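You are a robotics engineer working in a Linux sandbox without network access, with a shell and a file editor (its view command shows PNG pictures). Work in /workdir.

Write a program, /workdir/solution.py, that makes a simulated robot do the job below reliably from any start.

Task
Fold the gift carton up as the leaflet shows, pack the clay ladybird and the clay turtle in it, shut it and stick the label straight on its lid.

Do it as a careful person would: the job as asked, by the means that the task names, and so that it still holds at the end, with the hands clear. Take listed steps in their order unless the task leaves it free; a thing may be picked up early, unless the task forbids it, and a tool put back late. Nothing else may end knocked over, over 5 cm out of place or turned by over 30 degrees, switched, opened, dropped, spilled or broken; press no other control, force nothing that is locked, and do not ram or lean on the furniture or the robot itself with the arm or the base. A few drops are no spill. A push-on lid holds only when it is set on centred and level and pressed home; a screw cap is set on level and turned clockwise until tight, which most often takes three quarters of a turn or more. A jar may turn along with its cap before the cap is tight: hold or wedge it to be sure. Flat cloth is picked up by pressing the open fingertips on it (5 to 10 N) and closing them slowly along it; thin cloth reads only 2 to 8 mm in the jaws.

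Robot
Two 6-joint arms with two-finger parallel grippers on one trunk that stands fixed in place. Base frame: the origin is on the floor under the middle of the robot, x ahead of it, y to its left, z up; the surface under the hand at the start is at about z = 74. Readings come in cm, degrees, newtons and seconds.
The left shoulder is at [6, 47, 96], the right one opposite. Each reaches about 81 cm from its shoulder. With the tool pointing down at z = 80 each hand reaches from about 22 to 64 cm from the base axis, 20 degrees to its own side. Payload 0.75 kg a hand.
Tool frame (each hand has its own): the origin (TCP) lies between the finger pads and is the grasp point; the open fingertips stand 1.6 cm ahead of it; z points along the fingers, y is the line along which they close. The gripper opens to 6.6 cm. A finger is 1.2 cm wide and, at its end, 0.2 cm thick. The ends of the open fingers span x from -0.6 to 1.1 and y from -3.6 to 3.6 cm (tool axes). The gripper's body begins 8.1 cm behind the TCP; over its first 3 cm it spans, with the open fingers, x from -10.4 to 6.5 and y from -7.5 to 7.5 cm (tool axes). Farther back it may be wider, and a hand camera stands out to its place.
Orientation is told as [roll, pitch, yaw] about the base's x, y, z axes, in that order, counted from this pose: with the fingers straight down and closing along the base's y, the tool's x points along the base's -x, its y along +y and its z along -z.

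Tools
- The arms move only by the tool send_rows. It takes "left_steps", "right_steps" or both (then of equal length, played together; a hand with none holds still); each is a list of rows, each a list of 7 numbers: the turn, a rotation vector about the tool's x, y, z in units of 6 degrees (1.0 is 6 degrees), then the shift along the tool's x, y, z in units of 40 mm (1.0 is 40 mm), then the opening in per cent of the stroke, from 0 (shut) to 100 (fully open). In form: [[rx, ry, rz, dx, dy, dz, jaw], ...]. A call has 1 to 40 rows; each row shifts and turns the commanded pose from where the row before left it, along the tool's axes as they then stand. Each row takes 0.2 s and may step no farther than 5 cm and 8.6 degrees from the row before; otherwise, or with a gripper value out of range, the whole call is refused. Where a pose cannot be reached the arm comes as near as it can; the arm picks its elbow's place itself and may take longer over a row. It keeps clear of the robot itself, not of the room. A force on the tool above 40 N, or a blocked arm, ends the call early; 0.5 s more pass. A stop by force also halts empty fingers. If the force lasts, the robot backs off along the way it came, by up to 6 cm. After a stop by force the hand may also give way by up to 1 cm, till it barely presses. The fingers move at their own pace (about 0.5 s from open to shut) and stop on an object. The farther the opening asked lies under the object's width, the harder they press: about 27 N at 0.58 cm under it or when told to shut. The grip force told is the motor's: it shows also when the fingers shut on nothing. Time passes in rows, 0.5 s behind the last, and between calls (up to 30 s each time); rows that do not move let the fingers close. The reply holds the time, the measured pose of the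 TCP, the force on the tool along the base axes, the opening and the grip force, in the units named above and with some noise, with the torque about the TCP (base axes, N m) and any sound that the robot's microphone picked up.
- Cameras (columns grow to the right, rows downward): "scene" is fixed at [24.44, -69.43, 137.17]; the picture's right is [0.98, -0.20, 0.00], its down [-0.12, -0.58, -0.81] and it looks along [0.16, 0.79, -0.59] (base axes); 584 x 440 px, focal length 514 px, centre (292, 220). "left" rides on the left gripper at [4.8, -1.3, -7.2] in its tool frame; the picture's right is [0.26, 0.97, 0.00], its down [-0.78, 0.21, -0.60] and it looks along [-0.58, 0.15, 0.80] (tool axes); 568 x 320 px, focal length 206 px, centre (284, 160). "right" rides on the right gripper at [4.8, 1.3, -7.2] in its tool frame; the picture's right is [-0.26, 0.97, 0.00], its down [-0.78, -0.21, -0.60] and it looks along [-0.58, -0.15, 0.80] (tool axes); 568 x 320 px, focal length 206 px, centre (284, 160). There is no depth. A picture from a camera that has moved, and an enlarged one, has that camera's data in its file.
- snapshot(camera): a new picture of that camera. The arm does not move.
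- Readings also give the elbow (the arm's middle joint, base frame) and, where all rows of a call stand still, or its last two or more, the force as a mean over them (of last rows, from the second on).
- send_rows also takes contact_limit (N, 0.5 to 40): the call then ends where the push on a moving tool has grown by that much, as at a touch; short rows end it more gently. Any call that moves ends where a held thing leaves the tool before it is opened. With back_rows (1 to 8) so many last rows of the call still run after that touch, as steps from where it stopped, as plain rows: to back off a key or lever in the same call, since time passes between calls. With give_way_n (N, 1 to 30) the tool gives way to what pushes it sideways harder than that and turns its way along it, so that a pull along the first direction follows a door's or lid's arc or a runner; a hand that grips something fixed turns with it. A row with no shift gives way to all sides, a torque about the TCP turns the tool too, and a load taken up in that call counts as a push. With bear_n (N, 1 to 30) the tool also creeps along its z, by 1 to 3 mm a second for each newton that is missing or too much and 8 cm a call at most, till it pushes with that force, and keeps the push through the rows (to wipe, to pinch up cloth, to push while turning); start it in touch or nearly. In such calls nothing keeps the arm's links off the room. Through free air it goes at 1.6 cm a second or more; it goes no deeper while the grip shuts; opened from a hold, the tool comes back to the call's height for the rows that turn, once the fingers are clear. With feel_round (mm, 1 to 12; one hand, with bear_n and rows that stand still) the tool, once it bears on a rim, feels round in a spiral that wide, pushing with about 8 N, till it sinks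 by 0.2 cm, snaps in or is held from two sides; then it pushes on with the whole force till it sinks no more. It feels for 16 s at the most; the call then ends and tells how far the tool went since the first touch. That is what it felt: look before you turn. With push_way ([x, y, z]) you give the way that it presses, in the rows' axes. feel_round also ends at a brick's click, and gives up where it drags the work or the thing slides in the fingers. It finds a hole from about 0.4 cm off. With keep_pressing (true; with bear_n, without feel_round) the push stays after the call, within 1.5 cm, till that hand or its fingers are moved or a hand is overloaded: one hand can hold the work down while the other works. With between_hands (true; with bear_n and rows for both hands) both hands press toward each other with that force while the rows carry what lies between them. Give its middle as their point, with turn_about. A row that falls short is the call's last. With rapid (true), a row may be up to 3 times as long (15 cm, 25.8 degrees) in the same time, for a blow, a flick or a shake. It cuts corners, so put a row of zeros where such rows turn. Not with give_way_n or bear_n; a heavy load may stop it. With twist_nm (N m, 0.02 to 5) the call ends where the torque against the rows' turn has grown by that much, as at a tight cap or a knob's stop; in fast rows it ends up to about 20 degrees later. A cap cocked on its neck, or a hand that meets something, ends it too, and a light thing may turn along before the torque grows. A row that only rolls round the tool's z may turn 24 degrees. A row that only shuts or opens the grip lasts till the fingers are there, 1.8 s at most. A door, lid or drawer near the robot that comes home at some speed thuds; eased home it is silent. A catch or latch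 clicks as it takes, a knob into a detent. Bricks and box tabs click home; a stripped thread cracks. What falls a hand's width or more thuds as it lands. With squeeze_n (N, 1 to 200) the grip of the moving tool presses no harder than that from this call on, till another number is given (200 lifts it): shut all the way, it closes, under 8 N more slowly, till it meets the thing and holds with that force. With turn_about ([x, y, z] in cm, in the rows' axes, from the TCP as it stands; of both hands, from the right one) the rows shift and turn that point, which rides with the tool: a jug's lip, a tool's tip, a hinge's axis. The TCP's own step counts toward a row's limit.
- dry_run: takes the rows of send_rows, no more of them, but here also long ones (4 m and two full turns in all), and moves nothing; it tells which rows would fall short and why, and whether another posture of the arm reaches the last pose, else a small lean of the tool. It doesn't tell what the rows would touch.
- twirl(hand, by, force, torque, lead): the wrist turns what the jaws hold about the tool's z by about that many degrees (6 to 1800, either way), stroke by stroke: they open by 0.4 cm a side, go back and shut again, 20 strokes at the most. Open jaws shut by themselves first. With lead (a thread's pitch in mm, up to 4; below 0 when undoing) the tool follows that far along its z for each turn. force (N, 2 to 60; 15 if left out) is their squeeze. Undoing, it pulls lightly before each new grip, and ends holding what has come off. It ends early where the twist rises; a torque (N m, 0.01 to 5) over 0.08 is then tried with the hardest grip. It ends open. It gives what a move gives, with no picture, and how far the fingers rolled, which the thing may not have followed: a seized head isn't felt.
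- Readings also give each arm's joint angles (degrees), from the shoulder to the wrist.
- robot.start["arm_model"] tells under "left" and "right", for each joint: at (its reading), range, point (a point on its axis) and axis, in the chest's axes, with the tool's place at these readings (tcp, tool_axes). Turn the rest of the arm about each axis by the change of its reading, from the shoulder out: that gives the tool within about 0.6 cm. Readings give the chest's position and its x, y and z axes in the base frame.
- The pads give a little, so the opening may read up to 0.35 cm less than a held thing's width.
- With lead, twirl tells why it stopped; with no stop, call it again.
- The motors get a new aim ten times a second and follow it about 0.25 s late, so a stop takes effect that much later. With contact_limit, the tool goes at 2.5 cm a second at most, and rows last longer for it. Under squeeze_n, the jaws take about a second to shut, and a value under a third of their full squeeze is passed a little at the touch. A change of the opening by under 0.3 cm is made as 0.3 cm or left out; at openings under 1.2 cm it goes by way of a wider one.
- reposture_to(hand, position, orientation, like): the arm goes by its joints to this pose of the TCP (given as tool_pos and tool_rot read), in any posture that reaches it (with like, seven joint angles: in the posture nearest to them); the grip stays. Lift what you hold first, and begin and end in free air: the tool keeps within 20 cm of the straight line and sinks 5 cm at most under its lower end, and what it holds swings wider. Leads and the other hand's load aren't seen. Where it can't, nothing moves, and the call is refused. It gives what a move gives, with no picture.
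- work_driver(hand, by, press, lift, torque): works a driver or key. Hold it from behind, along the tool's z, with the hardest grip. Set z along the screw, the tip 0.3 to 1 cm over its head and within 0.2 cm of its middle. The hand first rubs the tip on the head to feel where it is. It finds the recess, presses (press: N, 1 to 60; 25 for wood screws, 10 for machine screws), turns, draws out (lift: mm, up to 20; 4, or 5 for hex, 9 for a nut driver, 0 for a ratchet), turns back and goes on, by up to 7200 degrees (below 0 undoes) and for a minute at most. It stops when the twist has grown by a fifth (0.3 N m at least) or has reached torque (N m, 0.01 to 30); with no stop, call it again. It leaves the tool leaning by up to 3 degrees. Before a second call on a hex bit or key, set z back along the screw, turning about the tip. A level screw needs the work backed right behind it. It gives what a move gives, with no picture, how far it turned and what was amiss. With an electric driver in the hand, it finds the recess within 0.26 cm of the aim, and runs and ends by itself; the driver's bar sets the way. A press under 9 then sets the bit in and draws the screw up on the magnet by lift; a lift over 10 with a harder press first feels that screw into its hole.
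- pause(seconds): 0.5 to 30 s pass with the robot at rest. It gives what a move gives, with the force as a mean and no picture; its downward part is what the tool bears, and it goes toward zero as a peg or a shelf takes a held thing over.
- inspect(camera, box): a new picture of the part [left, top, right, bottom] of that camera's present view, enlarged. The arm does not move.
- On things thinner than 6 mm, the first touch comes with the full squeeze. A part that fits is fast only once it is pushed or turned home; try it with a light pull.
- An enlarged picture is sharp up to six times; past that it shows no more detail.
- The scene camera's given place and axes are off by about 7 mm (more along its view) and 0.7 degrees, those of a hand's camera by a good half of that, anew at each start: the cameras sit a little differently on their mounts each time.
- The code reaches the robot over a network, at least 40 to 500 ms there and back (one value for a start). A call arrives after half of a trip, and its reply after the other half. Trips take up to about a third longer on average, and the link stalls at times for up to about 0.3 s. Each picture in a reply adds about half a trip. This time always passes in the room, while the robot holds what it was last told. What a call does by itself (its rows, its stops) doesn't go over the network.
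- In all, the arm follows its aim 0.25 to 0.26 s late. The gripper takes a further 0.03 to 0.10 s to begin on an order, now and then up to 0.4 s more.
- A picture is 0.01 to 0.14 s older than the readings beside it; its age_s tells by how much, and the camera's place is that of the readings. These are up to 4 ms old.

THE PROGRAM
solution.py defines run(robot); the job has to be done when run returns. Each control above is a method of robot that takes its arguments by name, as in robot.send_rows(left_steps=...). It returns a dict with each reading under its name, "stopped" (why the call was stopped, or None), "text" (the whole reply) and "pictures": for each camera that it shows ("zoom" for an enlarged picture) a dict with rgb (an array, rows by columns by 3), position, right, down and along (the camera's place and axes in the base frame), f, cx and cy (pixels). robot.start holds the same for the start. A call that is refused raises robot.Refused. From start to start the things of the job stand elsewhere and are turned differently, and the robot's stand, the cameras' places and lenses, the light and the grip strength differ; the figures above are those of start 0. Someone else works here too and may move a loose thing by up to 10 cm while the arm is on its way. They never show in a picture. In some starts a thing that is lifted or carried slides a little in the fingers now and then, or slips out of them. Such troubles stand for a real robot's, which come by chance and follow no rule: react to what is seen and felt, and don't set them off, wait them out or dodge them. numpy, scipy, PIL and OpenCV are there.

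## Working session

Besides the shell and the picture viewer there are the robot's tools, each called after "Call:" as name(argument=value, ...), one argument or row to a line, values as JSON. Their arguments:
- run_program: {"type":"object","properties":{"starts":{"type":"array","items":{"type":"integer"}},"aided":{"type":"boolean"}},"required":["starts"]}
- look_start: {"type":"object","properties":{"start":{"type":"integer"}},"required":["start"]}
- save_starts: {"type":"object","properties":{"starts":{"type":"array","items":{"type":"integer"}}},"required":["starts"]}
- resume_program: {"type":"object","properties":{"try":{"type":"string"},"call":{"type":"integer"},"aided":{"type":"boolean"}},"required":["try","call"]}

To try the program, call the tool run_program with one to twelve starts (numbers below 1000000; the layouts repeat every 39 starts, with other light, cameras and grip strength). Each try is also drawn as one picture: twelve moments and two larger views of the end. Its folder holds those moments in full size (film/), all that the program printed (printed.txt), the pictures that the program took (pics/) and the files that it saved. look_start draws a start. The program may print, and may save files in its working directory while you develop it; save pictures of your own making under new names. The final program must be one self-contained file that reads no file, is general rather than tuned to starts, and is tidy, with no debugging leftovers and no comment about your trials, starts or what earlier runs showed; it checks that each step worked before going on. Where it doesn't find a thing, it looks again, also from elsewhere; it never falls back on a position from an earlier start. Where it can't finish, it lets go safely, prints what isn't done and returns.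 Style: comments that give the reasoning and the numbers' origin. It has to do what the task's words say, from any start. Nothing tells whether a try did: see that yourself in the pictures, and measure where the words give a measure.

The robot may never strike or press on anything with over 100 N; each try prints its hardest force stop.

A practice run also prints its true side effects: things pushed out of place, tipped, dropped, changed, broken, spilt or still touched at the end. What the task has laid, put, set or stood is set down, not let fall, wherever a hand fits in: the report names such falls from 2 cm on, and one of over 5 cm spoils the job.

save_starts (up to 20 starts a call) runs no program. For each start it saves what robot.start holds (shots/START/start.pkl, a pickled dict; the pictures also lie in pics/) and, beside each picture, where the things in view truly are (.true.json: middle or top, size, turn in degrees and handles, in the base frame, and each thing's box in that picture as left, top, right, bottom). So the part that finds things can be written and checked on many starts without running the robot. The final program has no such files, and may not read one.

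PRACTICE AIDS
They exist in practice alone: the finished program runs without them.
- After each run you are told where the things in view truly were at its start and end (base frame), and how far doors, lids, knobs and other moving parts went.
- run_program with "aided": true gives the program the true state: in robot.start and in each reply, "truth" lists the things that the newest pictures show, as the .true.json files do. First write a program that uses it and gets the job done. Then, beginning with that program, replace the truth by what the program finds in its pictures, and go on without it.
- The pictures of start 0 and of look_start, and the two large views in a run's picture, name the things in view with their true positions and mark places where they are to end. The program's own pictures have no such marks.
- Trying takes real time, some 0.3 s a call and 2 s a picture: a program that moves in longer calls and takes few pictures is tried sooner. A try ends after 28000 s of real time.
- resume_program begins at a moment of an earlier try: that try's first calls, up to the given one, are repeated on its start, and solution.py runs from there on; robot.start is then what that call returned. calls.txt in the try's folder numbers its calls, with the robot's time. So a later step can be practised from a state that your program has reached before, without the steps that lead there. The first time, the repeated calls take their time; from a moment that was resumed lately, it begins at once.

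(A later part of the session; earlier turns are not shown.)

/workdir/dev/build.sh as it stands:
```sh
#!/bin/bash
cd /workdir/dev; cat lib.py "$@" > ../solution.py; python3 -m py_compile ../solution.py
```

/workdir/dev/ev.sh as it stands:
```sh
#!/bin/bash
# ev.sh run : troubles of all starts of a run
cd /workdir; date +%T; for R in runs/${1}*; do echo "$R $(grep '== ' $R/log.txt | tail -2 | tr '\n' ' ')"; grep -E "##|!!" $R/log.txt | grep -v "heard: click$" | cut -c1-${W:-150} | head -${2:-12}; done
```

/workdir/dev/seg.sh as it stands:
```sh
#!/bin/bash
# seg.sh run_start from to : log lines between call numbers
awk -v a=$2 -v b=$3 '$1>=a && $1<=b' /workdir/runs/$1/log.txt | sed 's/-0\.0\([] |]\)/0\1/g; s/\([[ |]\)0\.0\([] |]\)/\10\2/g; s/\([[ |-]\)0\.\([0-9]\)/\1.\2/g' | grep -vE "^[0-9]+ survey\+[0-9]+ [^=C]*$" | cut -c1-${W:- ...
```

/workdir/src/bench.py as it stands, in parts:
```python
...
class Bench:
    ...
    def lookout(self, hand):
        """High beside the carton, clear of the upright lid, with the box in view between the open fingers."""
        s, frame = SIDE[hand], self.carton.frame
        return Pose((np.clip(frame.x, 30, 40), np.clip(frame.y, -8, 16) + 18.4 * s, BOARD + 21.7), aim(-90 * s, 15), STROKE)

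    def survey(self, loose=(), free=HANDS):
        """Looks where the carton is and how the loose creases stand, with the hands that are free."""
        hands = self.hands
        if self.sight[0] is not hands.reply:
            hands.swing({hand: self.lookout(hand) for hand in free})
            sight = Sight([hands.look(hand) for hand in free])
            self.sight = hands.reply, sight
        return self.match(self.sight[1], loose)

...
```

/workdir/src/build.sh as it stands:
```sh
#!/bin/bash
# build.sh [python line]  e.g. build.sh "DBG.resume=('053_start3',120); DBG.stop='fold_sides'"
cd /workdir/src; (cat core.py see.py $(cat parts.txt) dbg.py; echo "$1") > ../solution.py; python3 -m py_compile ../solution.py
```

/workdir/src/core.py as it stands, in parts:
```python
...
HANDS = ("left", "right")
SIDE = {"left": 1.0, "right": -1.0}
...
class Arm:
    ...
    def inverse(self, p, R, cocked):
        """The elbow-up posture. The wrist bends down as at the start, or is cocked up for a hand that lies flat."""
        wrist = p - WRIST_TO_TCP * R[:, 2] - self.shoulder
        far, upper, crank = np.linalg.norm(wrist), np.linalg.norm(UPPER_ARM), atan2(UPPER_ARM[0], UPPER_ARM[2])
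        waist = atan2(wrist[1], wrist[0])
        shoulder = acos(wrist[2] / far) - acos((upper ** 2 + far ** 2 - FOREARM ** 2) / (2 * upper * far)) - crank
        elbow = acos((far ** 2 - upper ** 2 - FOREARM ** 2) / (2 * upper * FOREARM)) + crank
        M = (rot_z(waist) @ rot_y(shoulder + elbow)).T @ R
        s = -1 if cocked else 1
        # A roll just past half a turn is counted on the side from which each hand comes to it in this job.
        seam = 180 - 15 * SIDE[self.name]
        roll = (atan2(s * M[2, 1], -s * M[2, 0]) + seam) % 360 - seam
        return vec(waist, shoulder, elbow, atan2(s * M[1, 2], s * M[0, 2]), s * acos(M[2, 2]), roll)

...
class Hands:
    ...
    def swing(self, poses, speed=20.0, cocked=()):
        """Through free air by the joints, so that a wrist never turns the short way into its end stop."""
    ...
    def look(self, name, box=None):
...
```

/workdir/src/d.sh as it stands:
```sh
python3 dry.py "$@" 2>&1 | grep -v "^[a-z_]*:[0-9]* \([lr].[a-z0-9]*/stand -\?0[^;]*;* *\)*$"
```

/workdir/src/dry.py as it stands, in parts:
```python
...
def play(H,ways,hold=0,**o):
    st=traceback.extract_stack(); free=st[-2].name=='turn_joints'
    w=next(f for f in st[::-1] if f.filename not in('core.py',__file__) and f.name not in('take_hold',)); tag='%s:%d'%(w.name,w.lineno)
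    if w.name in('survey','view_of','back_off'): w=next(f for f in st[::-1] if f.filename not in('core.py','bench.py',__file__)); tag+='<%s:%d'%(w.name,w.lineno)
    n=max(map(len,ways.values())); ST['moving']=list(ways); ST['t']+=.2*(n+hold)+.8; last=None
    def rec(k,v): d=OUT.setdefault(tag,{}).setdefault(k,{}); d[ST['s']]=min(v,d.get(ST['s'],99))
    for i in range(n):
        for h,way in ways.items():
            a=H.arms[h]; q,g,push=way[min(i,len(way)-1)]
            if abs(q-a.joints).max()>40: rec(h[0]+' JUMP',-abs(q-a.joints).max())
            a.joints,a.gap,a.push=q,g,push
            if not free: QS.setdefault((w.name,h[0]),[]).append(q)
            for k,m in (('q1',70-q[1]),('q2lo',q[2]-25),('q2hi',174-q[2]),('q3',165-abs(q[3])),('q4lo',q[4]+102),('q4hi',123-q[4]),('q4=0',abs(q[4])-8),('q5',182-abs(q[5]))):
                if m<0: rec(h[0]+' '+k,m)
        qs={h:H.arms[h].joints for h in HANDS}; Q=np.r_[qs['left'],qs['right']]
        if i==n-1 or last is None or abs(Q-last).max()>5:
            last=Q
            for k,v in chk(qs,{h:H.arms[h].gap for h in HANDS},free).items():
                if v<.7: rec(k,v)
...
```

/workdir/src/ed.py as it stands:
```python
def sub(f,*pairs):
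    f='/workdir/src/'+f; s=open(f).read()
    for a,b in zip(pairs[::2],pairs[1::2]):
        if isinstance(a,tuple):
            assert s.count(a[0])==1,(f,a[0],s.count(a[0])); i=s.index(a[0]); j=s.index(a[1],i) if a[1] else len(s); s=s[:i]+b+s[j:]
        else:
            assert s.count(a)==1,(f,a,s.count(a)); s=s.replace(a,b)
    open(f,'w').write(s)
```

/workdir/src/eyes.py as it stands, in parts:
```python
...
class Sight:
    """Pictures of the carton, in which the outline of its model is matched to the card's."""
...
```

```bash
cd /workdir/src; cat > /tmp/e.py <<'E'
from ed import sub
sub('core.py','seam = 180 - 15 * SIDE[self.name]','seam = {"left": 154, "right": 195}[self.name]')
sub('bench.py','''def survey(self, loose=(), free=HANDS):
        """Looks where the carton is and how the loose creases stand, with the hands that are free."""''','''def survey(self, loose=()):
        """Looks with both hands where the carton is and how the loose creases stand."""''',
'hands.swing({hand: self.lookout(hand) for hand in free})','hands.swing({hand: self.lookout(hand) for hand in HANDS})',
'Sight([hands.look(hand) for hand in free])','Sight([hands.look(hand) for hand in HANDS])')
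E
PYTHONPATH=. python3 /tmp/e.py; ./d.sh 4 | grep -E "JUMP|q5"; ./build.sh
```

```text
let_go:109 r.d405/feeder -1.2@4; l q5 -0.3@4; l.rail/r.rail 0.4@4
press_floor:91 l q5 -0.3@4
roll_side:272 l q5 -8.3@4
roll_side:273 l q5 -21.5@4
```

Call:
run_program(
  starts=[3,4,25,9,27,18],
  aided=true,
)

```text
start 3: the program ran to its end; ended at 612 s after 222 calls; force stops 1, the hardest at 40 N; side effects: none; picture: runs/057_start3/film.png
truly, at the start (base frame, cm): gift carton middle [33.5, 0.1, 74.7], turned -90.0 degrees; clay ladybird middle [50.1, 21.9, 75.5], turned -81.0 degrees; gift carton inside top [33.9, 0.1, 74.9], turned -90.0 degrees; clay turtle middle [49.0, 34.8, 75.5], turned -90.0 degrees; label middle [43.9, -32.0, 82.1], turned -90.0 degrees; gift carton right outer wall middle [33.4, -11.2, 74.7], turned to 0.0 degrees (shut 90.0, open 0.0); gift carton right wall top middle [33.4, -14.5, 74.7], turned to -0.0 degrees (shut 90.0, open 0.0); gift carton right inner wall middle [33.4, -17.7, 74.7], turned to -0.0 degrees (shut 90.0, open 0.0); gift carton right front ear middle [25.7, -10.0, 74.7], turned to -0.0 degrees (shut 90.0, open 0.0); gift carton right back ear middle [41.1, -10.1, 74.7], turned to 0.0 degrees (shut 90.0, open 0.0); gift carton front wall middle [25.7, 0.1, 74.7], turned to 0.0 degrees (shut 90.0, open 0.0); gift carton back wall middle [41.4, 0.0, 74.7], turned to -0.0 degrees (shut 90.0, open 0.0); blue craft board middle [41.0, 0.0, 74.3], turned -90.0 degrees; gift carton left inner wall middle [33.6, 17.8, 74.7], turned to -0.0 degrees (shut 90.0, open 0.0); gift carton right lid wing middle [49.0, -9.3, 74.7], turned to 0.0 degrees (shut 90.0, open 0.0); gift carton left wall top middle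 [33.5, 14.6, 74.7], turned to -0.0 degrees (shut 90.0, open 0.0)
truly, at the end (base frame, cm): gift carton middle [36.8, -1.0, 78.9], turned -100.0 degrees; clay ladybird middle [50.1, 21.9, 75.5], turned -81.0 degrees; clay turtle middle [49.0, 34.8, 75.5], turned -90.0 degrees; label middle [43.9, -32.0, 82.1], turned -90.0 degrees; gift carton right front ear middle [36.3, -8.6, 84.2], turned to 101.2 degrees (shut 90.0, open 0.0); gift carton right wall top middle [39.9, -12.2, 81.9], turned to 36.9 degrees (shut 90.0, open 0.0); gift carton right inner wall middle [40.9, -9.3, 82.2], turned to 69.8 degrees (shut 90.0, open 0.0); gift carton right outer wall middle [37.5, -10.7, 80.4], turned to 68.5 degrees (shut 90.0, open 0.0); gift carton front wall middle [36.0, -0.9, 85.5], turned to 66.7 degrees (shut 90.0, open 0.0); gift carton left front ear middle [39.1, 6.7, 84.2], turned to 90.7 degrees (shut 90.0, open 0.0); gift carton left inner wall middle [43.3, 12.7, 81.3], turned to 65.0 degrees (shut 90.0, open 0.0); gift carton left wall top middle [40.7, 12.9, 79.8], turned to 11.7 degrees (shut 90.0, open 0.0); gift carton left outer wall middle [39.4, 9.9, 79.3], turned to 14.2 degrees (shut 90.0, open 0.0); gift carton left back ear middle [43.4, 6.2, 77.0], turned to 81.6 degrees (shut 90.0, open 0.0); gift carton right lid wing middle [48.1, -12.5, 75.1], turned to 1.3 degrees (shut 90.0, open 0.0); gift carton back wall middle [42.2, -2.0, 74.9], turned to 62.8 degrees (shut 90.0, open 0.0)
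truly, parts that move: gift carton right outer wall turns from 90 (shut) to 0 (open) degrees: 0 at the start, -3.9 to 116.6 on the way, 68.5 at the end; gift carton right wall top turns from 90 (shut) to 0 (open) degrees: -0 at the start, -0 to 76.2 on the way, 36.9 at the end; gift carton right inner wall turns from 90 (shut) to 0 (open) degrees: -0 at the start, -0 to 120.7 on the way, 69.8 at the end; gift carton right front ear turns from 90 (shut) to 0 (open) degrees: -0 at the start, -1.3 to 172 on the way, 101.2 at the end; gift carton right back ear turns from 90 (shut) to 0 (open) degrees: 0 at the start, 0 to 172 on the way, 101.4 at the end; gift carton front wall turns from 90 (shut) to 0 (open) degrees: 0 at the start, 0 to 137.4 on the way, 66.7 at the end; gift carton back wall turns from 90 (shut) to 0 (open) degrees: -0 at the start, -0 to 135.4 on the way, 62.8 at the end; gift carton left inner wall turns from 90 (shut) to 0 (open) degrees: -0 at the start, -0.4 to 112.3 on the way, 65 at the end
Stopped: the carton does not look as it should. Not done: fold the side walls, pack the ladybird, pack the turtle, bend the tuck flap and the left wing, bend the right wing, shut the lid, stick the label on, see that the label is straight.

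start 4: the program ran to its end; ended at 461 s after 177 calls; force stops 1, the hardest at 40 N; side effects: none; picture: runs/057_start4/film.png
truly, at the start (base frame, cm): gift carton middle [33.6, 15.4, 74.7], turned -91.0 degrees; clay ladybird middle [46.3, 38.0, 75.5], turned 106.0 degrees; gift carton inside top [34.0, 15.3, 74.9], turned -91.0 degrees; clay turtle middle [39.0, 53.6, 75.5], turned -89.0 degrees; label middle [43.8, -16.8, 82.1], turned -91.0 degrees; gift carton right wall top middle [33.4, 0.8, 74.7], turned to -0.0 degrees (shut 90.0, open 0.0); gift carton right outer wall middle [33.5, 4.1, 74.7], turned to 0.0 degrees (shut 90.0, open 0.0); gift carton right inner wall middle [33.4, -2.4, 74.7], turned to -0.0 degrees (shut 90.0, open 0.0); gift carton right back ear middle [41.2, 5.1, 74.7], turned to 0.0 degrees (shut 90.0, open 0.0); gift carton right front ear middle [25.8, 5.3, 74.7], turned to -0.0 degrees (shut 90.0, open 0.0); gift carton right lid wing middle [49.0, 5.8, 74.7], turned to 0.0 degrees (shut 90.0, open 0.0); gift carton back wall middle [41.5, 15.3, 74.7], turned to -0.0 degrees (shut 90.0, open 0.0); blue craft board middle [41.1, 15.3, 74.3], turned -91.0 degrees; gift carton front wall middle [25.8, 15.4, 74.7], turned to 0.0 degrees (shut 90.0, open 0.0); gift carton lid middle [49.1, 15.2, 74.7], turned to -0.0 degrees (shut 90.0, open 0.0); label feeder middle [48.4, -16.8, 78.3], turned -91.0 degrees
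truly, at the end (base frame, cm): gift carton middle [34.2, 13.2, 77.3], turned -97.0 degrees; clay ladybird middle [50.4, 41.7, 75.5], turned 106.0 degrees; gift carton inside top [34.6, 13.1, 77.2], turned -97.0 degrees; clay turtle middle [39.0, 53.6, 75.5], turned -89.0 degrees; label middle [43.3, -18.2, 82.1], turned -84.0 degrees; gift carton left front ear middle [28.9, 24.1, 81.2], turned to 1.3 degrees (shut 90.0, open 0.0); label feeder middle [47.9, -17.8, 78.3], turned -84.0 degrees; gift carton left inner wall middle [36.5, 30.8, 77.3], turned to 0.6 degrees (shut 90.0, open 0.0); gift carton left wall top middle [36.0, 27.7, 77.3], turned to 0.7 degrees (shut 90.0, open 0.0); gift carton front wall middle [27.5, 14.1, 81.2], turned to 1.2 degrees (shut 90.0, open 0.0); gift carton left outer wall middle [35.6, 24.4, 77.3], turned to 0.1 degrees (shut 90.0, open 0.0); gift carton right lid wing middle [47.8, 2.1, 75.3], turned to 7.1 degrees (shut 90.0, open 0.0); gift carton left back ear middle [42.4, 22.4, 75.0], turned to -0.0 degrees (shut 90.0, open 0.0); gift carton right back ear middle [39.9, 2.3, 75.3], turned to 10.2 degrees (shut 90.0, open 0.0); gift carton right inner wall middle [31.9, -4.4, 77.3], turned to 0.2 degrees (shut 90.0, open 0.0); gift carton right wall top middle [32.3, -1.3, 77.3], turned to 0.2 degrees (shut 90.0, open 0.0)
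truly, parts that move: gift carton right wall top turns from 90 (shut) to 0 (open) degrees: -0 at the start, -0 to 0.4 on the way, 0.2 at the end; gift carton right outer wall turns from 90 (shut) to 0 (open) degrees: 0 at the start, -0.3 to 0.6 on the way, -0.1 at the end; gift carton right inner wall turns from 90 (shut) to 0 (open) degrees: -0 at the start, -0 to 0.4 on the way, 0.2 at the end; gift carton right back ear turns from 90 (shut) to 0 (open) degrees: 0 at the start, -4.2 to 46.4 on the way, 10.2 at the end; gift carton right front ear turns from 90 (shut) to 0 (open) degrees: -0 at the start, -0 to 0.5 on the way, 0.5 at the end; gift carton right lid wing turns from 90 (shut) to 0 (open) degrees: 0 at the start, -1.4 to 21.3 on the way, 7.1 at the end; gift carton back wall turns from 90 (shut) to 0 (open) degrees: -0 at the start, -0 to 70.2 on the way, 33.6 at the end; gift carton front wall turns from 90 (shut) to 0 (open) degrees: 0 at the start, 0 to 1.3 on the way, 1.2 at the end
Stopped: the jaws missed the front wall. Not done: fold up the front and back wall, fold in the left ears, fold in the right ears, fold the side walls, pack the ladybird, pack the turtle, bend the tuck flap and the left wing, bend the right wing, shut the lid, stick the label on, see that the label is straight.

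start 25: the program ran to its end; ended at 921 s after 351 calls; force stops 0; side effects: none; picture: runs/057_start25/film.png
truly, at the start (base frame, cm): gift carton middle [28.4, -5.6, 74.7], turned -91.0 degrees; clay ladybird middle [50.1, 14.5, 75.5], turned 121.0 degrees; gift carton inside top [28.8, -5.6, 74.9], turned -91.0 degrees; clay turtle middle [49.2, 26.4, 75.5], turned 55.0 degrees; label middle [38.6, -37.7, 82.1], turned -91.0 degrees; gift carton left wall top middle [28.6, 9.0, 74.7], turned to -0.0 degrees (shut 90.0, open 0.0); gift carton left back ear middle [36.2, 4.4, 74.7], turned to 0.0 degrees (shut 90.0, open 0.0); gift carton left inner wall middle [28.6, 12.2, 74.7], turned to -0.0 degrees (shut 90.0, open 0.0); gift carton left outer wall middle [28.5, 5.7, 74.7], turned to 0.0 degrees (shut 90.0, open 0.0); gift carton left lid wing middle [44.0, 3.6, 74.7], turned to 0.0 degrees (shut 90.0, open 0.0); gift carton right back ear middle [36.0, -15.8, 74.7], turned to 0.0 degrees (shut 90.0, open 0.0); gift carton left front ear middle [20.8, 4.6, 74.7], turned to -0.0 degrees (shut 90.0, open 0.0); gift carton right lid wing middle [43.8, -15.1, 74.7], turned to 0.0 degrees (shut 90.0, open 0.0); gift carton right wall top middle [28.2, -20.2, 74.7], turned to -0.0 degrees (shut 90.0, open 0.0); gift carton right outer wall middle [28.3, -16.9, 74.7], turned to 0.0 degrees (shut 90.0, open 0.0); gift carton back wall middle [36.3, -5.7, 74.7], turned to -0.0 degrees (shut 90.0, open 0.0)
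truly, at the end (base frame, cm): gift carton middle [37.4, 5.0, 74.7], turned -79.0 degrees; gift carton inside top [37.8, 5.1, 74.9], turned -79.0 degrees; label middle [37.8, 3.0, 80.6], turned -80.0 degrees; gift carton lid middle [37.5, 5.0, 80.4], turned to 91.5 degrees (shut 90.0, open 0.0); gift carton left wall top middle [35.9, 12.9, 80.6], turned to 93.8 degrees (shut 90.0, open 0.0); gift carton right wall top middle [38.9, -2.9, 80.6], turned to 94.0 degrees (shut 90.0, open 0.0); gift carton back wall middle [42.2, 5.9, 77.7], turned to 91.3 degrees (shut 90.0, open 0.0); gift carton right lid wing middle [38.8, -1.7, 78.3], turned to 101.3 degrees (shut 90.0, open 0.0); gift carton front wall middle [32.6, 4.1, 77.7], turned to 89.2 degrees (shut 90.0, open 0.0); gift carton left inner wall middle [36.0, 12.5, 77.7], turned to 85.5 degrees (shut 90.0, open 0.0); gift carton right inner wall middle [38.9, -2.5, 77.7], turned to 85.3 degrees (shut 90.0, open 0.0); gift carton left outer wall middle [35.9, 13.2, 77.7], turned to 89.5 degrees (shut 90.0, open 0.0); gift carton right outer wall middle [39.0, -3.2, 77.7], turned to 89.6 degrees (shut 90.0, open 0.0); blue craft board middle [35.8, -5.6, 74.3], turned -91.0 degrees; label feeder middle [43.1, -37.7, 78.3], turned -91.0 degrees; leaflet middle [71.4, -1.2, 87.3], turned -86.0 degrees
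truly, parts that move: gift carton left wall top turns from 90 (shut) to 0 (open) degrees: -0 at the start, -0.4 to 95.7 on the way, 93.8 at the end; gift carton left back ear turns from 90 (shut) to 0 (open) degrees: 0 at the start, -1.5 to 172 on the way, 89.4 at the end; gift carton left inner wall turns from 90 (shut) to 0 (open) degrees: -0 at the start, -0.2 to 110.1 on the way, 85.5 at the end; gift carton left outer wall turns from 90 (shut) to 0 (open) degrees: 0 at the start, -2.6 to 90.4 on the way, 89.5 at the end; gift carton left lid wing turns from 90 (shut) to 0 (open) degrees: 0 at the start, -3.2 to 172 on the way, 100.6 at the end; gift carton right back ear turns from 90 (shut) to 0 (open) degrees: 0 at the start, -0.5 to 172 on the way, 90 at the end; gift carton left front ear turns from 90 (shut) to 0 (open) degrees: -0 at the start, -7.7 to 172 on the way, 89.4 at the end; gift carton right lid wing turns from 90 (shut) to 0 (open) degrees: 0 at the start, -1 to 172 on the way, 101.3 at the end
Done.

start 9: the program ran to its end; ended at 639 s after 230 calls; force stops 1, the hardest at 40 N; side effects: none; picture: runs/057_start9/film.png
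truly, at the start (base frame, cm): gift carton middle [28.0, 5.9, 74.7], turned -90.0 degrees; clay ladybird middle [40.9, 27.2, 75.5], turned 63.0 degrees; gift carton inside top [28.4, 5.9, 74.9], turned -90.0 degrees; clay turtle middle [37.1, 37.2, 75.5], turned 150.0 degrees; label middle [38.7, -26.1, 82.1], turned -90.0 degrees; gift carton right back ear middle [35.8, -4.2, 74.7], turned to 0.0 degrees (shut 90.0, open 0.0); gift carton right outer wall middle [28.1, -5.4, 74.7], turned to 0.0 degrees (shut 90.0, open 0.0); gift carton back wall middle [35.9, 5.9, 74.7], turned to -0.0 degrees (shut 90.0, open 0.0); gift carton right lid wing middle [43.6, -3.4, 74.7], turned to 0.0 degrees (shut 90.0, open 0.0); gift carton right wall top middle [28.1, -8.7, 74.7], turned to -0.0 degrees (shut 90.0, open 0.0); blue craft board middle [35.5, 5.9, 74.3], turned -90.0 degrees; gift carton right inner wall middle [28.1, -11.9, 74.7], turned to -0.0 degrees (shut 90.0, open 0.0); gift carton lid middle [43.6, 5.9, 74.7], turned to -0.0 degrees (shut 90.0, open 0.0); gift carton right front ear middle [20.4, -4.3, 74.7], turned to -0.0 degrees (shut 90.0, open 0.0); gift carton front wall middle [20.2, 5.8, 74.7], turned to 0.0 degrees (shut 90.0, open 0.0); gift carton tuck flap middle [50.9, 5.9, 74.7], turned to -0.0 degrees (shut 90.0, open 0.0)
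truly, at the end (base frame, cm): gift carton middle [37.1, 3.8, 79.4], turned -102.0 degrees; clay ladybird middle [50.6, 35.4, 75.5], turned 63.0 degrees; clay turtle middle [40.5, 43.4, 75.5], turned 151.0 degrees; label middle [38.7, -26.1, 82.1], turned -90.0 degrees; gift carton right front ear middle [37.4, -4.4, 83.7], turned to 87.6 degrees (shut 90.0, open 0.0); gift carton right wall top middle [39.3, -8.9, 81.0], turned to 31.6 degrees (shut 90.0, open 0.0); gift carton right inner wall middle [41.3, -6.6, 81.5], turned to 71.7 degrees (shut 90.0, open 0.0); gift carton right outer wall middle [37.2, -6.5, 80.1], turned to 52.0 degrees (shut 90.0, open 0.0); gift carton front wall middle [38.0, 3.7, 85.6], turned to 76.3 degrees (shut 90.0, open 0.0); gift carton left wall top middle [42.0, 17.3, 80.1], turned to 15.8 degrees (shut 90.0, open 0.0); gift carton left front ear middle [40.5, 10.9, 83.8], turned to 100.7 degrees (shut 90.0, open 0.0); gift carton left inner wall middle [44.8, 16.5, 81.1], turned to 65.0 degrees (shut 90.0, open 0.0); gift carton left outer wall middle [40.3, 14.6, 79.7], turned to 19.3 degrees (shut 90.0, open 0.0); gift carton right back ear middle [39.8, -4.9, 76.9], turned to 88.5 degrees (shut 90.0, open 0.0); label feeder middle [43.2, -26.1, 78.3], turned -90.0 degrees; gift carton right lid wing middle [47.2, -7.8, 74.8], turned to 1.2 degrees (shut 90.0, open 0.0)
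truly, parts that move: gift carton right back ear turns from 90 (shut) to 0 (open) degrees: 0 at the start, -5.2 to 172 on the way, 88.5 at the end; gift carton right outer wall turns from 90 (shut) to 0 (open) degrees: 0 at the start, -5.9 to 90.4 on the way, 52 at the end; gift carton back wall turns from 90 (shut) to 0 (open) degrees: -0 at the start, -0 to 138.2 on the way, 69.1 at the end; gift carton right lid wing turns from 90 (shut) to 0 (open) degrees: 0 at the start, -2.7 to 1.7 on the way, 1.2 at the end; gift carton right wall top turns from 90 (shut) to 0 (open) degrees: -0 at the start, -0 to 76 on the way, 31.6 at the end; gift carton right inner wall turns from 90 (shut) to 0 (open) degrees: -0 at the start, -0 to 121.1 on the way, 71.7 at the end; gift carton lid turns from 90 (shut) to 0 (open) degrees: -0 at the start, -4.3 to 0.6 on the way, -0.5 at the end; gift carton right front ear turns from 90 (shut) to 0 (open) degrees: -0 at the start, -1.4 to 172 on the way, 87.6 at the end
Stopped: the carton does not look as it should. Not done: fold the side walls, pack the ladybird, pack the turtle, bend the tuck flap and the left wing, bend the right wing, shut the lid, stick the label on, see that the label is straight.

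start 27: the program ran to its end; ended at 766 s after 313 calls; force stops 0; side effects: none; picture: runs/057_start27/film.png
truly, at the start (base frame, cm): gift carton middle [29.0, 13.0, 74.7], turned -90.0 degrees; clay ladybird middle [48.0, 34.4, 75.5], turned -73.0 degrees; gift carton inside top [29.4, 13.0, 74.9], turned -90.0 degrees; clay turtle middle [33.6, 38.1, 75.5], turned -106.0 degrees; label middle [39.5, -19.0, 82.1], turned -90.0 degrees; gift carton right back ear middle [36.7, 2.9, 74.7], turned to 0.0 degrees (shut 90.0, open 0.0); gift carton right wall top middle [29.0, -1.6, 74.7], turned to -0.0 degrees (shut 90.0, open 0.0); gift carton right inner wall middle [29.0, -4.8, 74.7], turned to -0.0 degrees (shut 90.0, open 0.0); gift carton right outer wall middle [29.0, 1.7, 74.7], turned to 0.0 degrees (shut 90.0, open 0.0); gift carton right lid wing middle [44.5, 3.7, 74.7], turned to 0.0 degrees (shut 90.0, open 0.0); gift carton back wall middle [36.9, 13.0, 74.7], turned to -0.0 degrees (shut 90.0, open 0.0); gift carton right front ear middle [21.3, 2.9, 74.7], turned to -0.0 degrees (shut 90.0, open 0.0); blue craft board middle [36.5, 13.0, 74.3], turned -90.0 degrees; label feeder middle [44.1, -19.0, 78.3], turned -90.0 degrees; gift carton lid middle [44.5, 13.0, 74.7], turned to -0.0 degrees (shut 90.0, open 0.0); gift carton front wall middle [21.2, 13.0, 74.7], turned to 0.0 degrees (shut 90.0, open 0.0)
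truly, at the end (base frame, cm): gift carton middle [35.2, 13.7, 74.7], turned -104.0 degrees; clay ladybird middle [50.7, 41.7, 75.5], turned -72.0 degrees; gift carton inside top [35.6, 13.6, 74.9], turned -104.0 degrees; label middle [39.5, -19.0, 82.1], turned -90.0 degrees; gift carton right lid wing middle [38.1, 3.4, 85.4], turned to -1.3 degrees (shut 90.0, open 0.0); gift carton tuck flap middle [40.7, 12.4, 92.7], turned to -0.0 degrees (shut 90.0, open 0.0); gift carton right inner wall middle [32.9, 4.2, 81.0], turned to 70.7 degrees (shut 90.0, open 0.0); gift carton right wall top middle [32.3, 1.7, 79.4], turned to 36.8 degrees (shut 90.0, open 0.0); gift carton lid middle [40.2, 12.5, 85.4], turned to -3.7 degrees (shut 90.0, open 0.0); gift carton right front ear middle [30.5, 6.4, 77.6], turned to 85.0 degrees (shut 90.0, open 0.0); gift carton right outer wall middle [32.7, 3.6, 76.9], turned to 47.0 degrees (shut 90.0, open 0.0); gift carton right back ear middle [36.0, 5.2, 77.5], turned to 88.1 degrees (shut 90.0, open 0.0); gift carton left lid wing middle [42.4, 21.5, 85.4], turned to 1.1 degrees (shut 90.0, open 0.0); gift carton front wall middle [30.4, 14.9, 77.7], turned to 89.0 degrees (shut 90.0, open 0.0); gift carton back wall middle [40.0, 12.5, 77.7], turned to 90.2 degrees (shut 90.0, open 0.0); gift carton left wall top middle [37.1, 21.5, 80.6], turned to 93.7 degrees (shut 90.0, open 0.0)
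truly, parts that move: gift carton right back ear turns from 90 (shut) to 0 (open) degrees: 0 at the start, 0 to 172 on the way, 88.1 at the end; gift carton right wall top turns from 90 (shut) to 0 (open) degrees: -0 at the start, -0 to 65.1 on the way, 36.8 at the end; gift carton right inner wall turns from 90 (shut) to 0 (open) degrees: -0 at the start, -0 to 130.1 on the way, 70.7 at the end; gift carton right outer wall turns from 90 (shut) to 0 (open) degrees: 0 at the start, -5 to 90.5 on the way, 47 at the end; gift carton right lid wing turns from 90 (shut) to 0 (open) degrees: 0 at the start, -4.2 to 2.3 on the way, -1.3 at the end; gift carton back wall turns from 90 (shut) to 0 (open) degrees: -0 at the start, -0 to 135.3 on the way, 90.2 at the end; gift carton right front ear turns from 90 (shut) to 0 (open) degrees: -0 at the start, -1.3 to 172 on the way, 85 at the end; gift carton lid turns from 90 (shut) to 0 (open) degrees: -0 at the start, -8.9 to -0 on the way, -3.7 at the end
Stopped: the right side's tab did not click home. Not done: fold the side walls, pack the ladybird, pack the turtle, bend the tuck flap and the left wing, bend the right wing, shut the lid, stick the label on, see that the label is straight.

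start 18: the program ran to its end; ended at 732 s after 293 calls; force stops 0; side effects: none; picture: runs/057_start18/film.png
truly, at the start (base frame, cm): gift carton middle [38.9, -0.4, 74.7], turned -90.0 degrees; clay ladybird middle [48.5, 20.2, 75.5], turned 30.0 degrees; gift carton inside top [39.3, -0.4, 74.9], turned -90.0 degrees; clay turtle middle [52.1, 38.0, 75.5], turned 23.0 degrees; label middle [49.6, -32.4, 82.1], turned -90.0 degrees; gift carton right front ear middle [31.3, -10.6, 74.7], turned to -0.0 degrees (shut 90.0, open 0.0); gift carton right wall top middle [39.0, -15.0, 74.7], turned to -0.0 degrees (shut 90.0, open 0.0); gift carton right outer wall middle [39.0, -11.7, 74.7], turned to 0.0 degrees (shut 90.0, open 0.0); gift carton right inner wall middle [39.0, -18.2, 74.7], turned to -0.0 degrees (shut 90.0, open 0.0); gift carton front wall middle [31.1, -0.4, 74.7], turned to 0.0 degrees (shut 90.0, open 0.0); gift carton right back ear middle [46.7, -10.5, 74.7], turned to 0.0 degrees (shut 90.0, open 0.0); gift carton left front ear middle [31.2, 9.7, 74.7], turned to -0.0 degrees (shut 90.0, open 0.0); gift carton back wall middle [46.8, -0.4, 74.7], turned to -0.0 degrees (shut 90.0, open 0.0); blue craft board middle [46.4, -0.4, 74.3], turned -90.0 degrees; gift carton left outer wall middle [38.9, 10.9, 74.7], turned to 0.0 degrees (shut 90.0, open 0.0); gift carton left wall top middle [38.9, 14.2, 74.7], turned to -0.0 degrees (shut 90.0, open 0.0)
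truly, at the end (base frame, cm): gift carton middle [34.7, 1.2, 74.7], turned -103.0 degrees; clay ladybird middle [48.5, 20.2, 75.5], turned 30.0 degrees; gift carton inside top [35.1, 1.1, 74.9], turned -103.0 degrees; clay turtle middle [52.0, 38.0, 75.5], turned 23.0 degrees; label middle [49.6, -32.4, 82.1], turned -90.0 degrees; gift carton tuck flap middle [40.0, -0.1, 92.7], turned to -0.0 degrees (shut 90.0, open 0.0); gift carton right lid wing middle [37.6, -9.1, 85.4], turned to 1.0 degrees (shut 90.0, open 0.0); gift carton right inner wall middle [32.5, -8.2, 80.9], turned to 69.7 degrees (shut 90.0, open 0.0); gift carton right wall top middle [31.9, -10.8, 79.5], turned to 39.1 degrees (shut 90.0, open 0.0); gift carton lid middle [39.8, 0.0, 85.4], turned to -0.4 degrees (shut 90.0, open 0.0); gift carton right front ear middle [30.1, -6.0, 77.6], turned to 86.3 degrees (shut 90.0, open 0.0); gift carton right outer wall middle [32.3, -8.8, 76.9], turned to 47.7 degrees (shut 90.0, open 0.0); gift carton right back ear middle [35.6, -7.4, 77.6], turned to 85.6 degrees (shut 90.0, open 0.0); gift carton left lid wing middle [41.9, 9.1, 85.4], turned to 1.0 degrees (shut 90.0, open 0.0); gift carton front wall middle [29.9, 2.4, 77.7], turned to 88.4 degrees (shut 90.0, open 0.0); gift carton back wall middle [39.6, 0.1, 77.7], turned to 88.6 degrees (shut 90.0, open 0.0)
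truly, parts that move: gift carton right front ear turns from 90 (shut) to 0 (open) degrees: -0 at the start, -1.3 to 172 on the way, 86.3 at the end; gift carton right wall top turns from 90 (shut) to 0 (open) degrees: -0 at the start, -0 to 73.3 on the way, 39.1 at the end; gift carton right outer wall turns from 90 (shut) to 0 (open) degrees: 0 at the start, -4.4 to 90.6 on the way, 47.7 at the end; gift carton right inner wall turns from 90 (shut) to 0 (open) degrees: -0 at the start, -0 to 117.5 on the way, 69.7 at the end; gift carton front wall turns from 90 (shut) to 0 (open) degrees: 0 at the start, 0 to 138.7 on the way, 88.4 at the end; gift carton right back ear turns from 90 (shut) to 0 (open) degrees: 0 at the start, -0.7 to 172 on the way, 85.6 at the end; gift carton left front ear turns from 90 (shut) to 0 (open) degrees: -0 at the start, -5.5 to 172 on the way, 89.4 at the end; gift carton back wall turns from 90 (shut) to 0 (open) degrees: -0 at the start, -0 to 135.9 on the way, 88.6 at the end
Stopped: the right side's tab did not click home. Not done: fold the side walls, pack the ladybird, pack the turtle, bend the tuck flap and the left wing, bend the right wing, shut the lid, stick the label on, see that the label is straight.
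```

View /workdir/runs/057_start25/film.png

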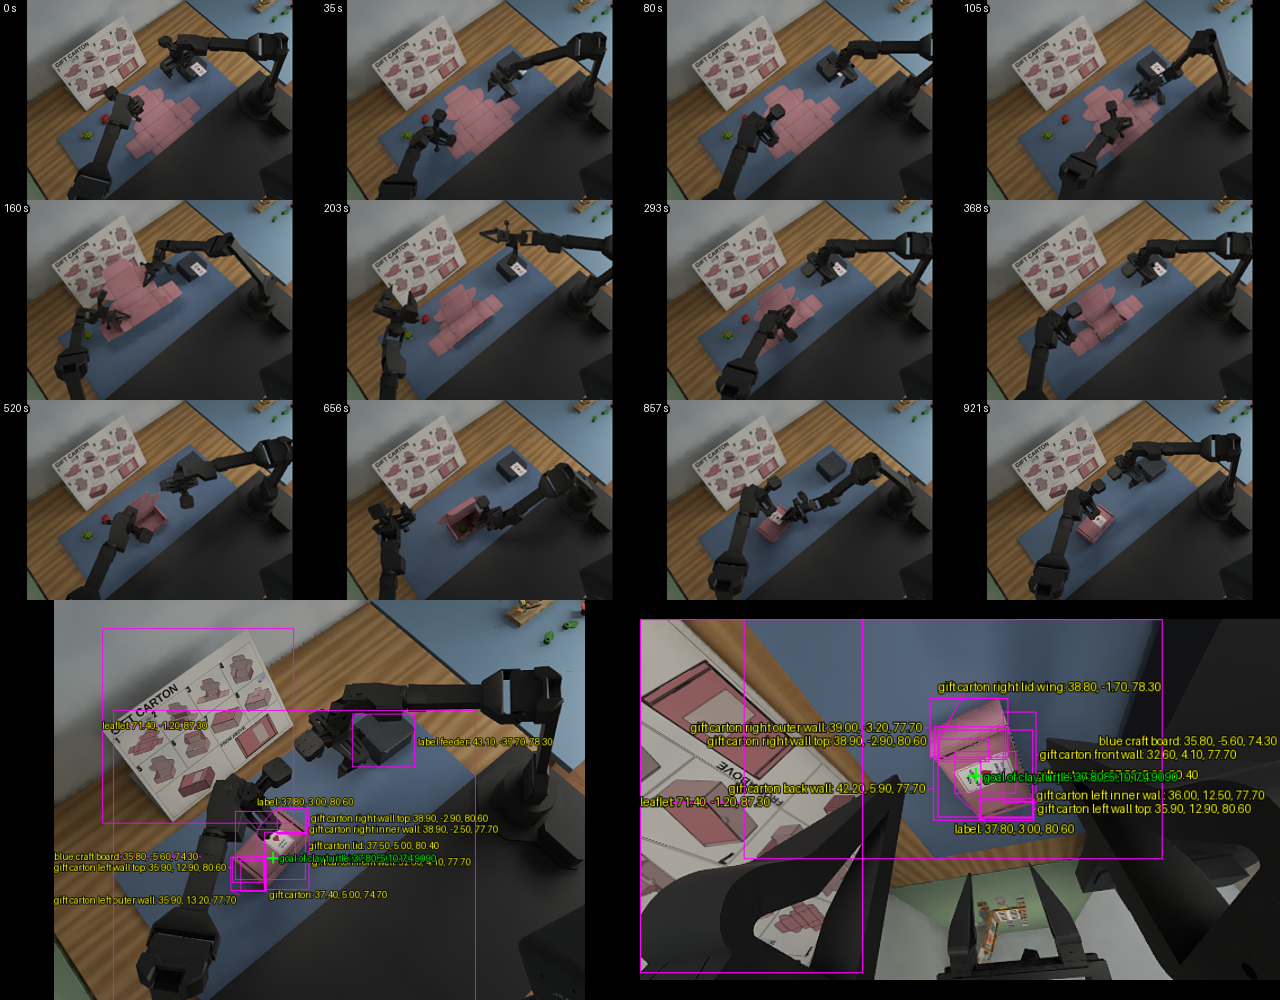

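```bash
cd /workdir; git -C /workdir/src init -q 2>/dev/null; cd src; git add -A . >/dev/null; git -c user.name=a -c user.email=a@b commit -qm 057; cd ..; dev/ev.sh 057 9
```

```text
19:57:18
runs/057_start18 123 == STEP fold_sides t=335 19:44:06 293 == END t=732 19:52:42 
164 !! stopped in row 12 (left hand): the held thing left the tool; the commanded pose is now the measured one
192 ## Upset fold_sides+23 the right side's tab did not click home
226 ## Upset fold_sides+23 the right side's tab did not click home
259 ## Upset fold_sides+23 the right side's tab did not click home
290 ## Upset fold_sides+23 the right side's tab did not click home
292 ## Failed attempt+8 the right side's tab did not click home
runs/057_start25 342 == STEP check_label t=898 19:56:27 351 == END t=920 19:56:42 
runs/057_start27 147 == STEP fold_sides t=378 19:44:25 313 == END t=766 19:53:00 
213 ## Upset fold_sides+23 the right side's tab did not click home
246 ## Upset fold_sides+23 the right side's tab did not click home
275 ## Upset fold_sides+23 the right side's tab did not click home
293 !! stopped in row 12 (right hand): the held thing left the tool; the commanded pose is now the measured one
310 ## Upset fold_sides+23 the right side's tab did not click home
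312 ## Failed attempt+8 the right side's tab did not click home
runs/057_start3 126 == STEP fold_sides t=367 19:44:24 222 == END t=611 19:50:19 
168 !! stopped in row 12 (left hand): the held thing left the tool; the commanded pose is now the measured one
198 ## Upset close_left_side+17 the left side's tab did not click home
212 !! stopped in row 11 (right hand): the force on the tool passed its limit at 40 N (the readings are from after the stop); the commanded pose is no
214 ## Upset roll_side+21 stopped in row 11 (right hand): the force on the tool passed its limit at 40 N (the readings are from after the stop); the c
219 ## Upset match+2 the carton does not look as it should
222 ## Upset match+2 the carton does not look as it should
222 ## Failed attempt+8 the carton does not look as it should
runs/057_start4 44 == STEP fold_walls t=93 19:38:15 177 == END t=461 19:45:00 
72 ## Upset overfold_walls+19 the jaws missed the front wall
74 !! stopped in row 21 (right hand): the force on the tool passed its limit at 40 N (the readings are from after the stop); the commanded pose is now
76 ## Upset let_go+5 stopped in row 21 (right hand): the force on the tool passed its limit at 40 N (the readings are from after the stop); the comman
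108 ## Upset overfold_walls+19 the jaws missed the front wall
142 ## Upset overfold_walls+19 the jaws missed the front wall
173 ## Upset overfold_walls+19 the jaws missed the front wall
176 ## Failed attempt+8 the jaws missed the front wall
runs/057_start9 146 == STEP fold_sides t=420 19:45:08 230 == END t=638 19:50:25 
188 !! stopped in row 12 (left hand): the held thing left the tool; the commanded pose is now the measured one
205 !! left hand out of reach, approached as far as the arm can: row 9 (row 9: joint 6 at its end (1 is at the shoulder); short by 0.4 cm and 8.0 degr
207 ## Upset roll_side+19 out of reach
220 !! stopped in row 14 (right hand): the force on the tool passed its limit at 40 N (the readings are from after the stop); the commanded pose is no
222 ## Upset roll_side+19 stopped in row 14 (right hand): the force on the tool passed its limit at 40 N (the readings are from after the stop); the c
227 ## Upset match+2 the carton does not look as it should
230 ## Upset match+2 the carton does not look as it should
230 ## Failed attempt+8 the carton does not look as it shouldbash: git: command not found
bash: git: command not found
```

```bash
cd /workdir; mkdir -p bak/057; cp src/*.py bak/057/; grep "== STEP" runs/057_start25/log.txt | tr '\n' ';'; echo; a=$(grep "STEP fold_sides" runs/057_start25/log.txt | cut -d' ' -f1); dev/seg.sh 057_start25 $a $((a+72))
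```

```text
0 == STEP take_stock t=0 19:37:17;36 == STEP clear_the_way ladybird t=76 19:38:12;36 == STEP clear_the_way turtle t=76 19:38:12;36 == STEP fold_walls t=76 19:38:12;79 == STEP fold_ears left t=211 19:41:25;100 == STEP fold_ears right t=278 19:42:46;128 == STEP fold_sides t=358 19:44:22;195 == STEP pack ladybird t=524 19:48:07;213 == STEP pack turtle t=570 19:48:44;233 == STEP bend_flaps left t=610 19:49:16;265 == STEP bend_flaps right t=708 19:52:04;291 == STEP shut_lid t=783 19:53:53;312 == STEP stick_label t=815 19:54:32;342 == STEP check_label t=898 19:56:27;
128 let_go+9 r[5.3 -19.5 22.8|-.1 0 0|g6.61] 
128 == STEP fold_sides t=358 19:44:22
133 >> fit .2s 35.6 .4 -.6 moved -.1 -.2 -.5 err .79 .17 .38 mis .007 front 77/77 back 73/73 lo -2/0 ro -1/1
134 pinch_right_side+4 l[2.8 7.6 10.4|-.1 0 -.2|g6.61] 
136 pinch_right_side+6 l[2.9 7.7 8.4|0 .1 -.1|g3.00] 
137 pinch_right_side+6 l[2.8 7.6 3.6|-.1 0 0|g3.00] 
138 pinch_right_side+6 l[2.9 7.6 3.5|0 0 -.1|g0.17] lbe=91 C[34.7 -.1 74.7 -2.0 0]
139 pinch_right_side+13 r[-2.4 -21.2 7.8|.2 .1 .1|g4.00] 
140 pinch_right_side+14 l[4.1 8.3 4.0|0 0 0|g0.17] r[-2.6 -21.5 2.2|-.1 -.2 -.1|g4.00] bw=71 C[35.1 .5 76.2 -1.0 17.0]
141 pinch_right_side+15 r[-2.7 -18.0 2.0|-.1 -.3 -.2|g4.00] 
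142 pinch_right_side+16 l[1.8 8.5 2.9|-.5 .2 -.3|g0.20] r[-2.7 -17.8 3.1|-.2 -.2 -.2|g4.00] bw=87 low=2 riw=3 row=4 rwt=3 C[34.8 .6 75.1 1.0 2.0]
143 raise_flap+4 r[-2.2 -7.2 11.3|0 -.2 -.3|g4.00] lbe=95 riw=5 row=79 rwt=6 C[34.2 1.0 75.1 -3.0 3.0]
144 raise_flap+5 r[-2.4 -18.8 13.2|0 -.1 -.2|g4.00] riw=1 rwt=1
145 roll_side+18 r[-1.0 -20.4 9.9|-.2 -.1 -.3|g0.00] 
147 roll_side+19 r[-.6 -6.3 6.0|.1 .1 .2|g6.33] riw=11 row=90 rwt=76 C[33.8 1.3 74.7 -4.0 0]
148 roll_side+21 r[-.6 -7.2 1.6|0 .6 .4|g1.46] lbe=93 rbe=89 rfe=90 riw=104 rwt=69 C[33.8 .8 74.8 -1.0 0]
149 roll_side+22 r[-.5 -7.4 1.6|0 .4 .3|g0.90] riw=111
150 pinch_right_side+21 r[-.7 -7.6 1.6|-.2 .4 -.1|g0.84]  C[33.6 .6 74.7 -1.0 0]
151 pinch_right_side+22 l[2.2 8.3 8.2|-.1 0 .1|g3.00] bw=89 lbe=88 lid=-5 C[33.8 .5 74.9 -2.0 1.0]
152 pinch_right_side+24 l[-3.1 7.6 9.9|0 0 .1|g3.00] fw=78
153 pinch_right_side+24 l[-3.1 7.6 4.7|-.1 0 -.1|g3.00] 
154 pinch_right_side+24 l[-3.0 8.0 4.4|0 .4 -.4|g0.20] lfe=90 C[33.9 .2 74.9 -2.0 1.0]
155 pinch_right_side+25 r[-.3 -8.1 1.6|.2 -.1 -.1|g0.81] 
156 pinch_right_side+26 r[-.3 -8.1 1.6|.2 -.1 -.1|g0.87] 
157 pinch_right_side+28 l[-2.4 8.0 3.5|-.4 .4 -.7|g0.17] fw=91 lfe=88 C[33.9 0 74.8 0 .0]
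158 pinch_right_side+29 r[-.3 -8.1 1.6|.2 -.2 -.1|g0.81] 
159 pinch_right_side+30 r[-.3 -8.2 1.6|.2 -.2 -.1|g0.81] l[-1.9 7.5 10.2|0 -.1 0|g2.97] bw=87 lfe=90
160 close_left_side+5 l[-2.6 21.8 8.8|-.1 0 0|g3.86] riw=109 rwt=71
161 close_left_side+6 r[-.7 -8.1 5.8|-.2 -.1 -.4|g0.81] l[-2.7 22.0 4.0|-.1 .2 0|g3.86]  C[33.5 .2 79.4 0 3.0]
162 close_left_side+7 l[-2.6 18.0 3.8|0 .2 -.1|g3.86] low=-3 C[33.7 0 79.5 0 3.0]
163 close_left_side+8 r[-.5 -8.1 1.6|0 -.1 -.1|g0.81] l[-2.5 17.5 4.1|0 .1 -.1|g3.89] liw=4 low=9 lwt=4 C[33.7 .2 75.1 -1.0 2.0]
164 raise_flap+4 l[-2.2 7.2 11.5|.1 .2 -.1|g3.89] low=84 lwt=6
165 raise_flap+5 l[-2.3 18.7 13.4|0 -.1 0|g3.86] liw=1 lwt=1
166 roll_side+18 l[-.9 20.2 10.2|-.1 -.1 -.1|g0.00] 
168 roll_side+19 l[-.6 6.5 6.0|0 .1 .2|g6.33] lbe=91 liw=12 low=90 lwt=76 C[33.8 .3 74.8 -2.0 1.0]
169 roll_side+21 l[-.2 7.8 2.1|.3 0 .8|g1.62] liw=92 lwt=78
170 roll_side+22 l[-.2 8.1 2.0|.3 .2 .7|g0.87] liw=110 lwt=70
171 latch_side+3 l[-.2 8.1 2.0|.3 .1 .5|g0.84] liw=106 lwt=74
172 latch_side+4 l[-.1 8.1 1.9|.3 .1 .3|g0.95] liw=100 lwt=80
173 !! heard: click
173 latch_side+5 l[.1 8.1 .9|.3 .1 .3|g0.98] 
174 latch_side+6 l[.2 8.1 .9|.4 .2 .3|g2.02] liw=99
175 latch_side+7 l[-2.3 8.3 8.4|-.2 .1 0|g2.02] riw=107 rwt=73 C[33.9 .3 75.0 -2.0 1.0]
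176 press_rim+5 l[-1.5 7.7 8.6|0 -.1 .1|g0.00] 
177 press_rim+5 l[-1.5 7.8 8.5|0 .0 0|g0.00] 
178 press_rim+6 l[-1.3 8.1 8.9|.2 .3 -.1|g0.00] liw=84 lwt=95 rwt=75
179 latch_side+3 r[-.6 -7.8 1.5|-.1 .2 0|g0.81] riw=105 C[33.7 .5 75.0 -1.0 2.0]
180 latch_side+4 r[-.5 -7.8 1.5|0 .2 0|g0.90] 
181 latch_side+5 r[-.3 -7.7 .9|-.1 .2 .3|g0.95]  C[33.8 .5 74.8 -1.0 0]
182 latch_side+6 r[-.1 -7.7 .7|.1 .2 .1|g2.02] 
183 latch_side+7 r[-2.1 -8.3 8.4|-.1 -.1 0|g2.02] 
184 press_rim+5 r[-1.5 -7.6 8.7|0 .2 .2|g0.00] 
185 press_rim+5 r[-1.5 -7.8 8.5|0 0 0|g0.00] 
186 !! heard: click
186 press_rim+6 r[-1.5 -7.9 8.7|0 -.1 -.3|g0.00] riw=85 rwt=95
187 press_rim+5 l[-1.4 8.1 8.3|.1 .3 -.2|g0.00] 
188 press_rim+5 l[-1.5 8.0 8.4|0 .2 -.1|g0.00] 
189 press_rim+5 l[-1.6 7.9 8.5|-.1 .1 0|g0.00] 
190 press_rim+6 l[-1.6 7.9 9.0|-.1 .1 0|g0.00] 
191 let_go+9 l[-3.0 13.2 23.9|-.1 .1 0|g0.00] bw=89
192 let_go+9 r[-2.9 -13.0 23.8|0 .1 0|g0.00] 
195 >> fit .2s 34.7 .7 -1.1 moved -.8 .4 -.5 err .95 .23 -.12 mis .022 lo 91/90 ro 91/90 lid -4/-5
195 >> fit .2s 34.7 .7 -1.1 moved 0 0 0 err .95 .20 -.12 mis .021 lo 91/90 ro 91/90 lid -4/-5
195 == STEP pack ladybird t=524 19:48:07
195 >> fit .1s 34.7 .7 -1.1 moved 0 0 .0 err .95 .23 -.12 mis .022 lid -4/-5
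196 view_of+9 l[14.6 16.5 15.0|-.1 0 -.1|g6.61] 
197 >> ladybird 50.9 14.6 120.5 True true 50.1 14.6 75.5 121.0
198 pick_up+5 l[15.9 14.1 7.4|0 0 0|g6.61] 
199 >> ladybird 50.9 14.5 119.8 True true 50.1 14.6 75.5 121.0
200 pick_up+10 l[15.8 14.2 3.3|-.1 .1 -.1|g6.61] 
```

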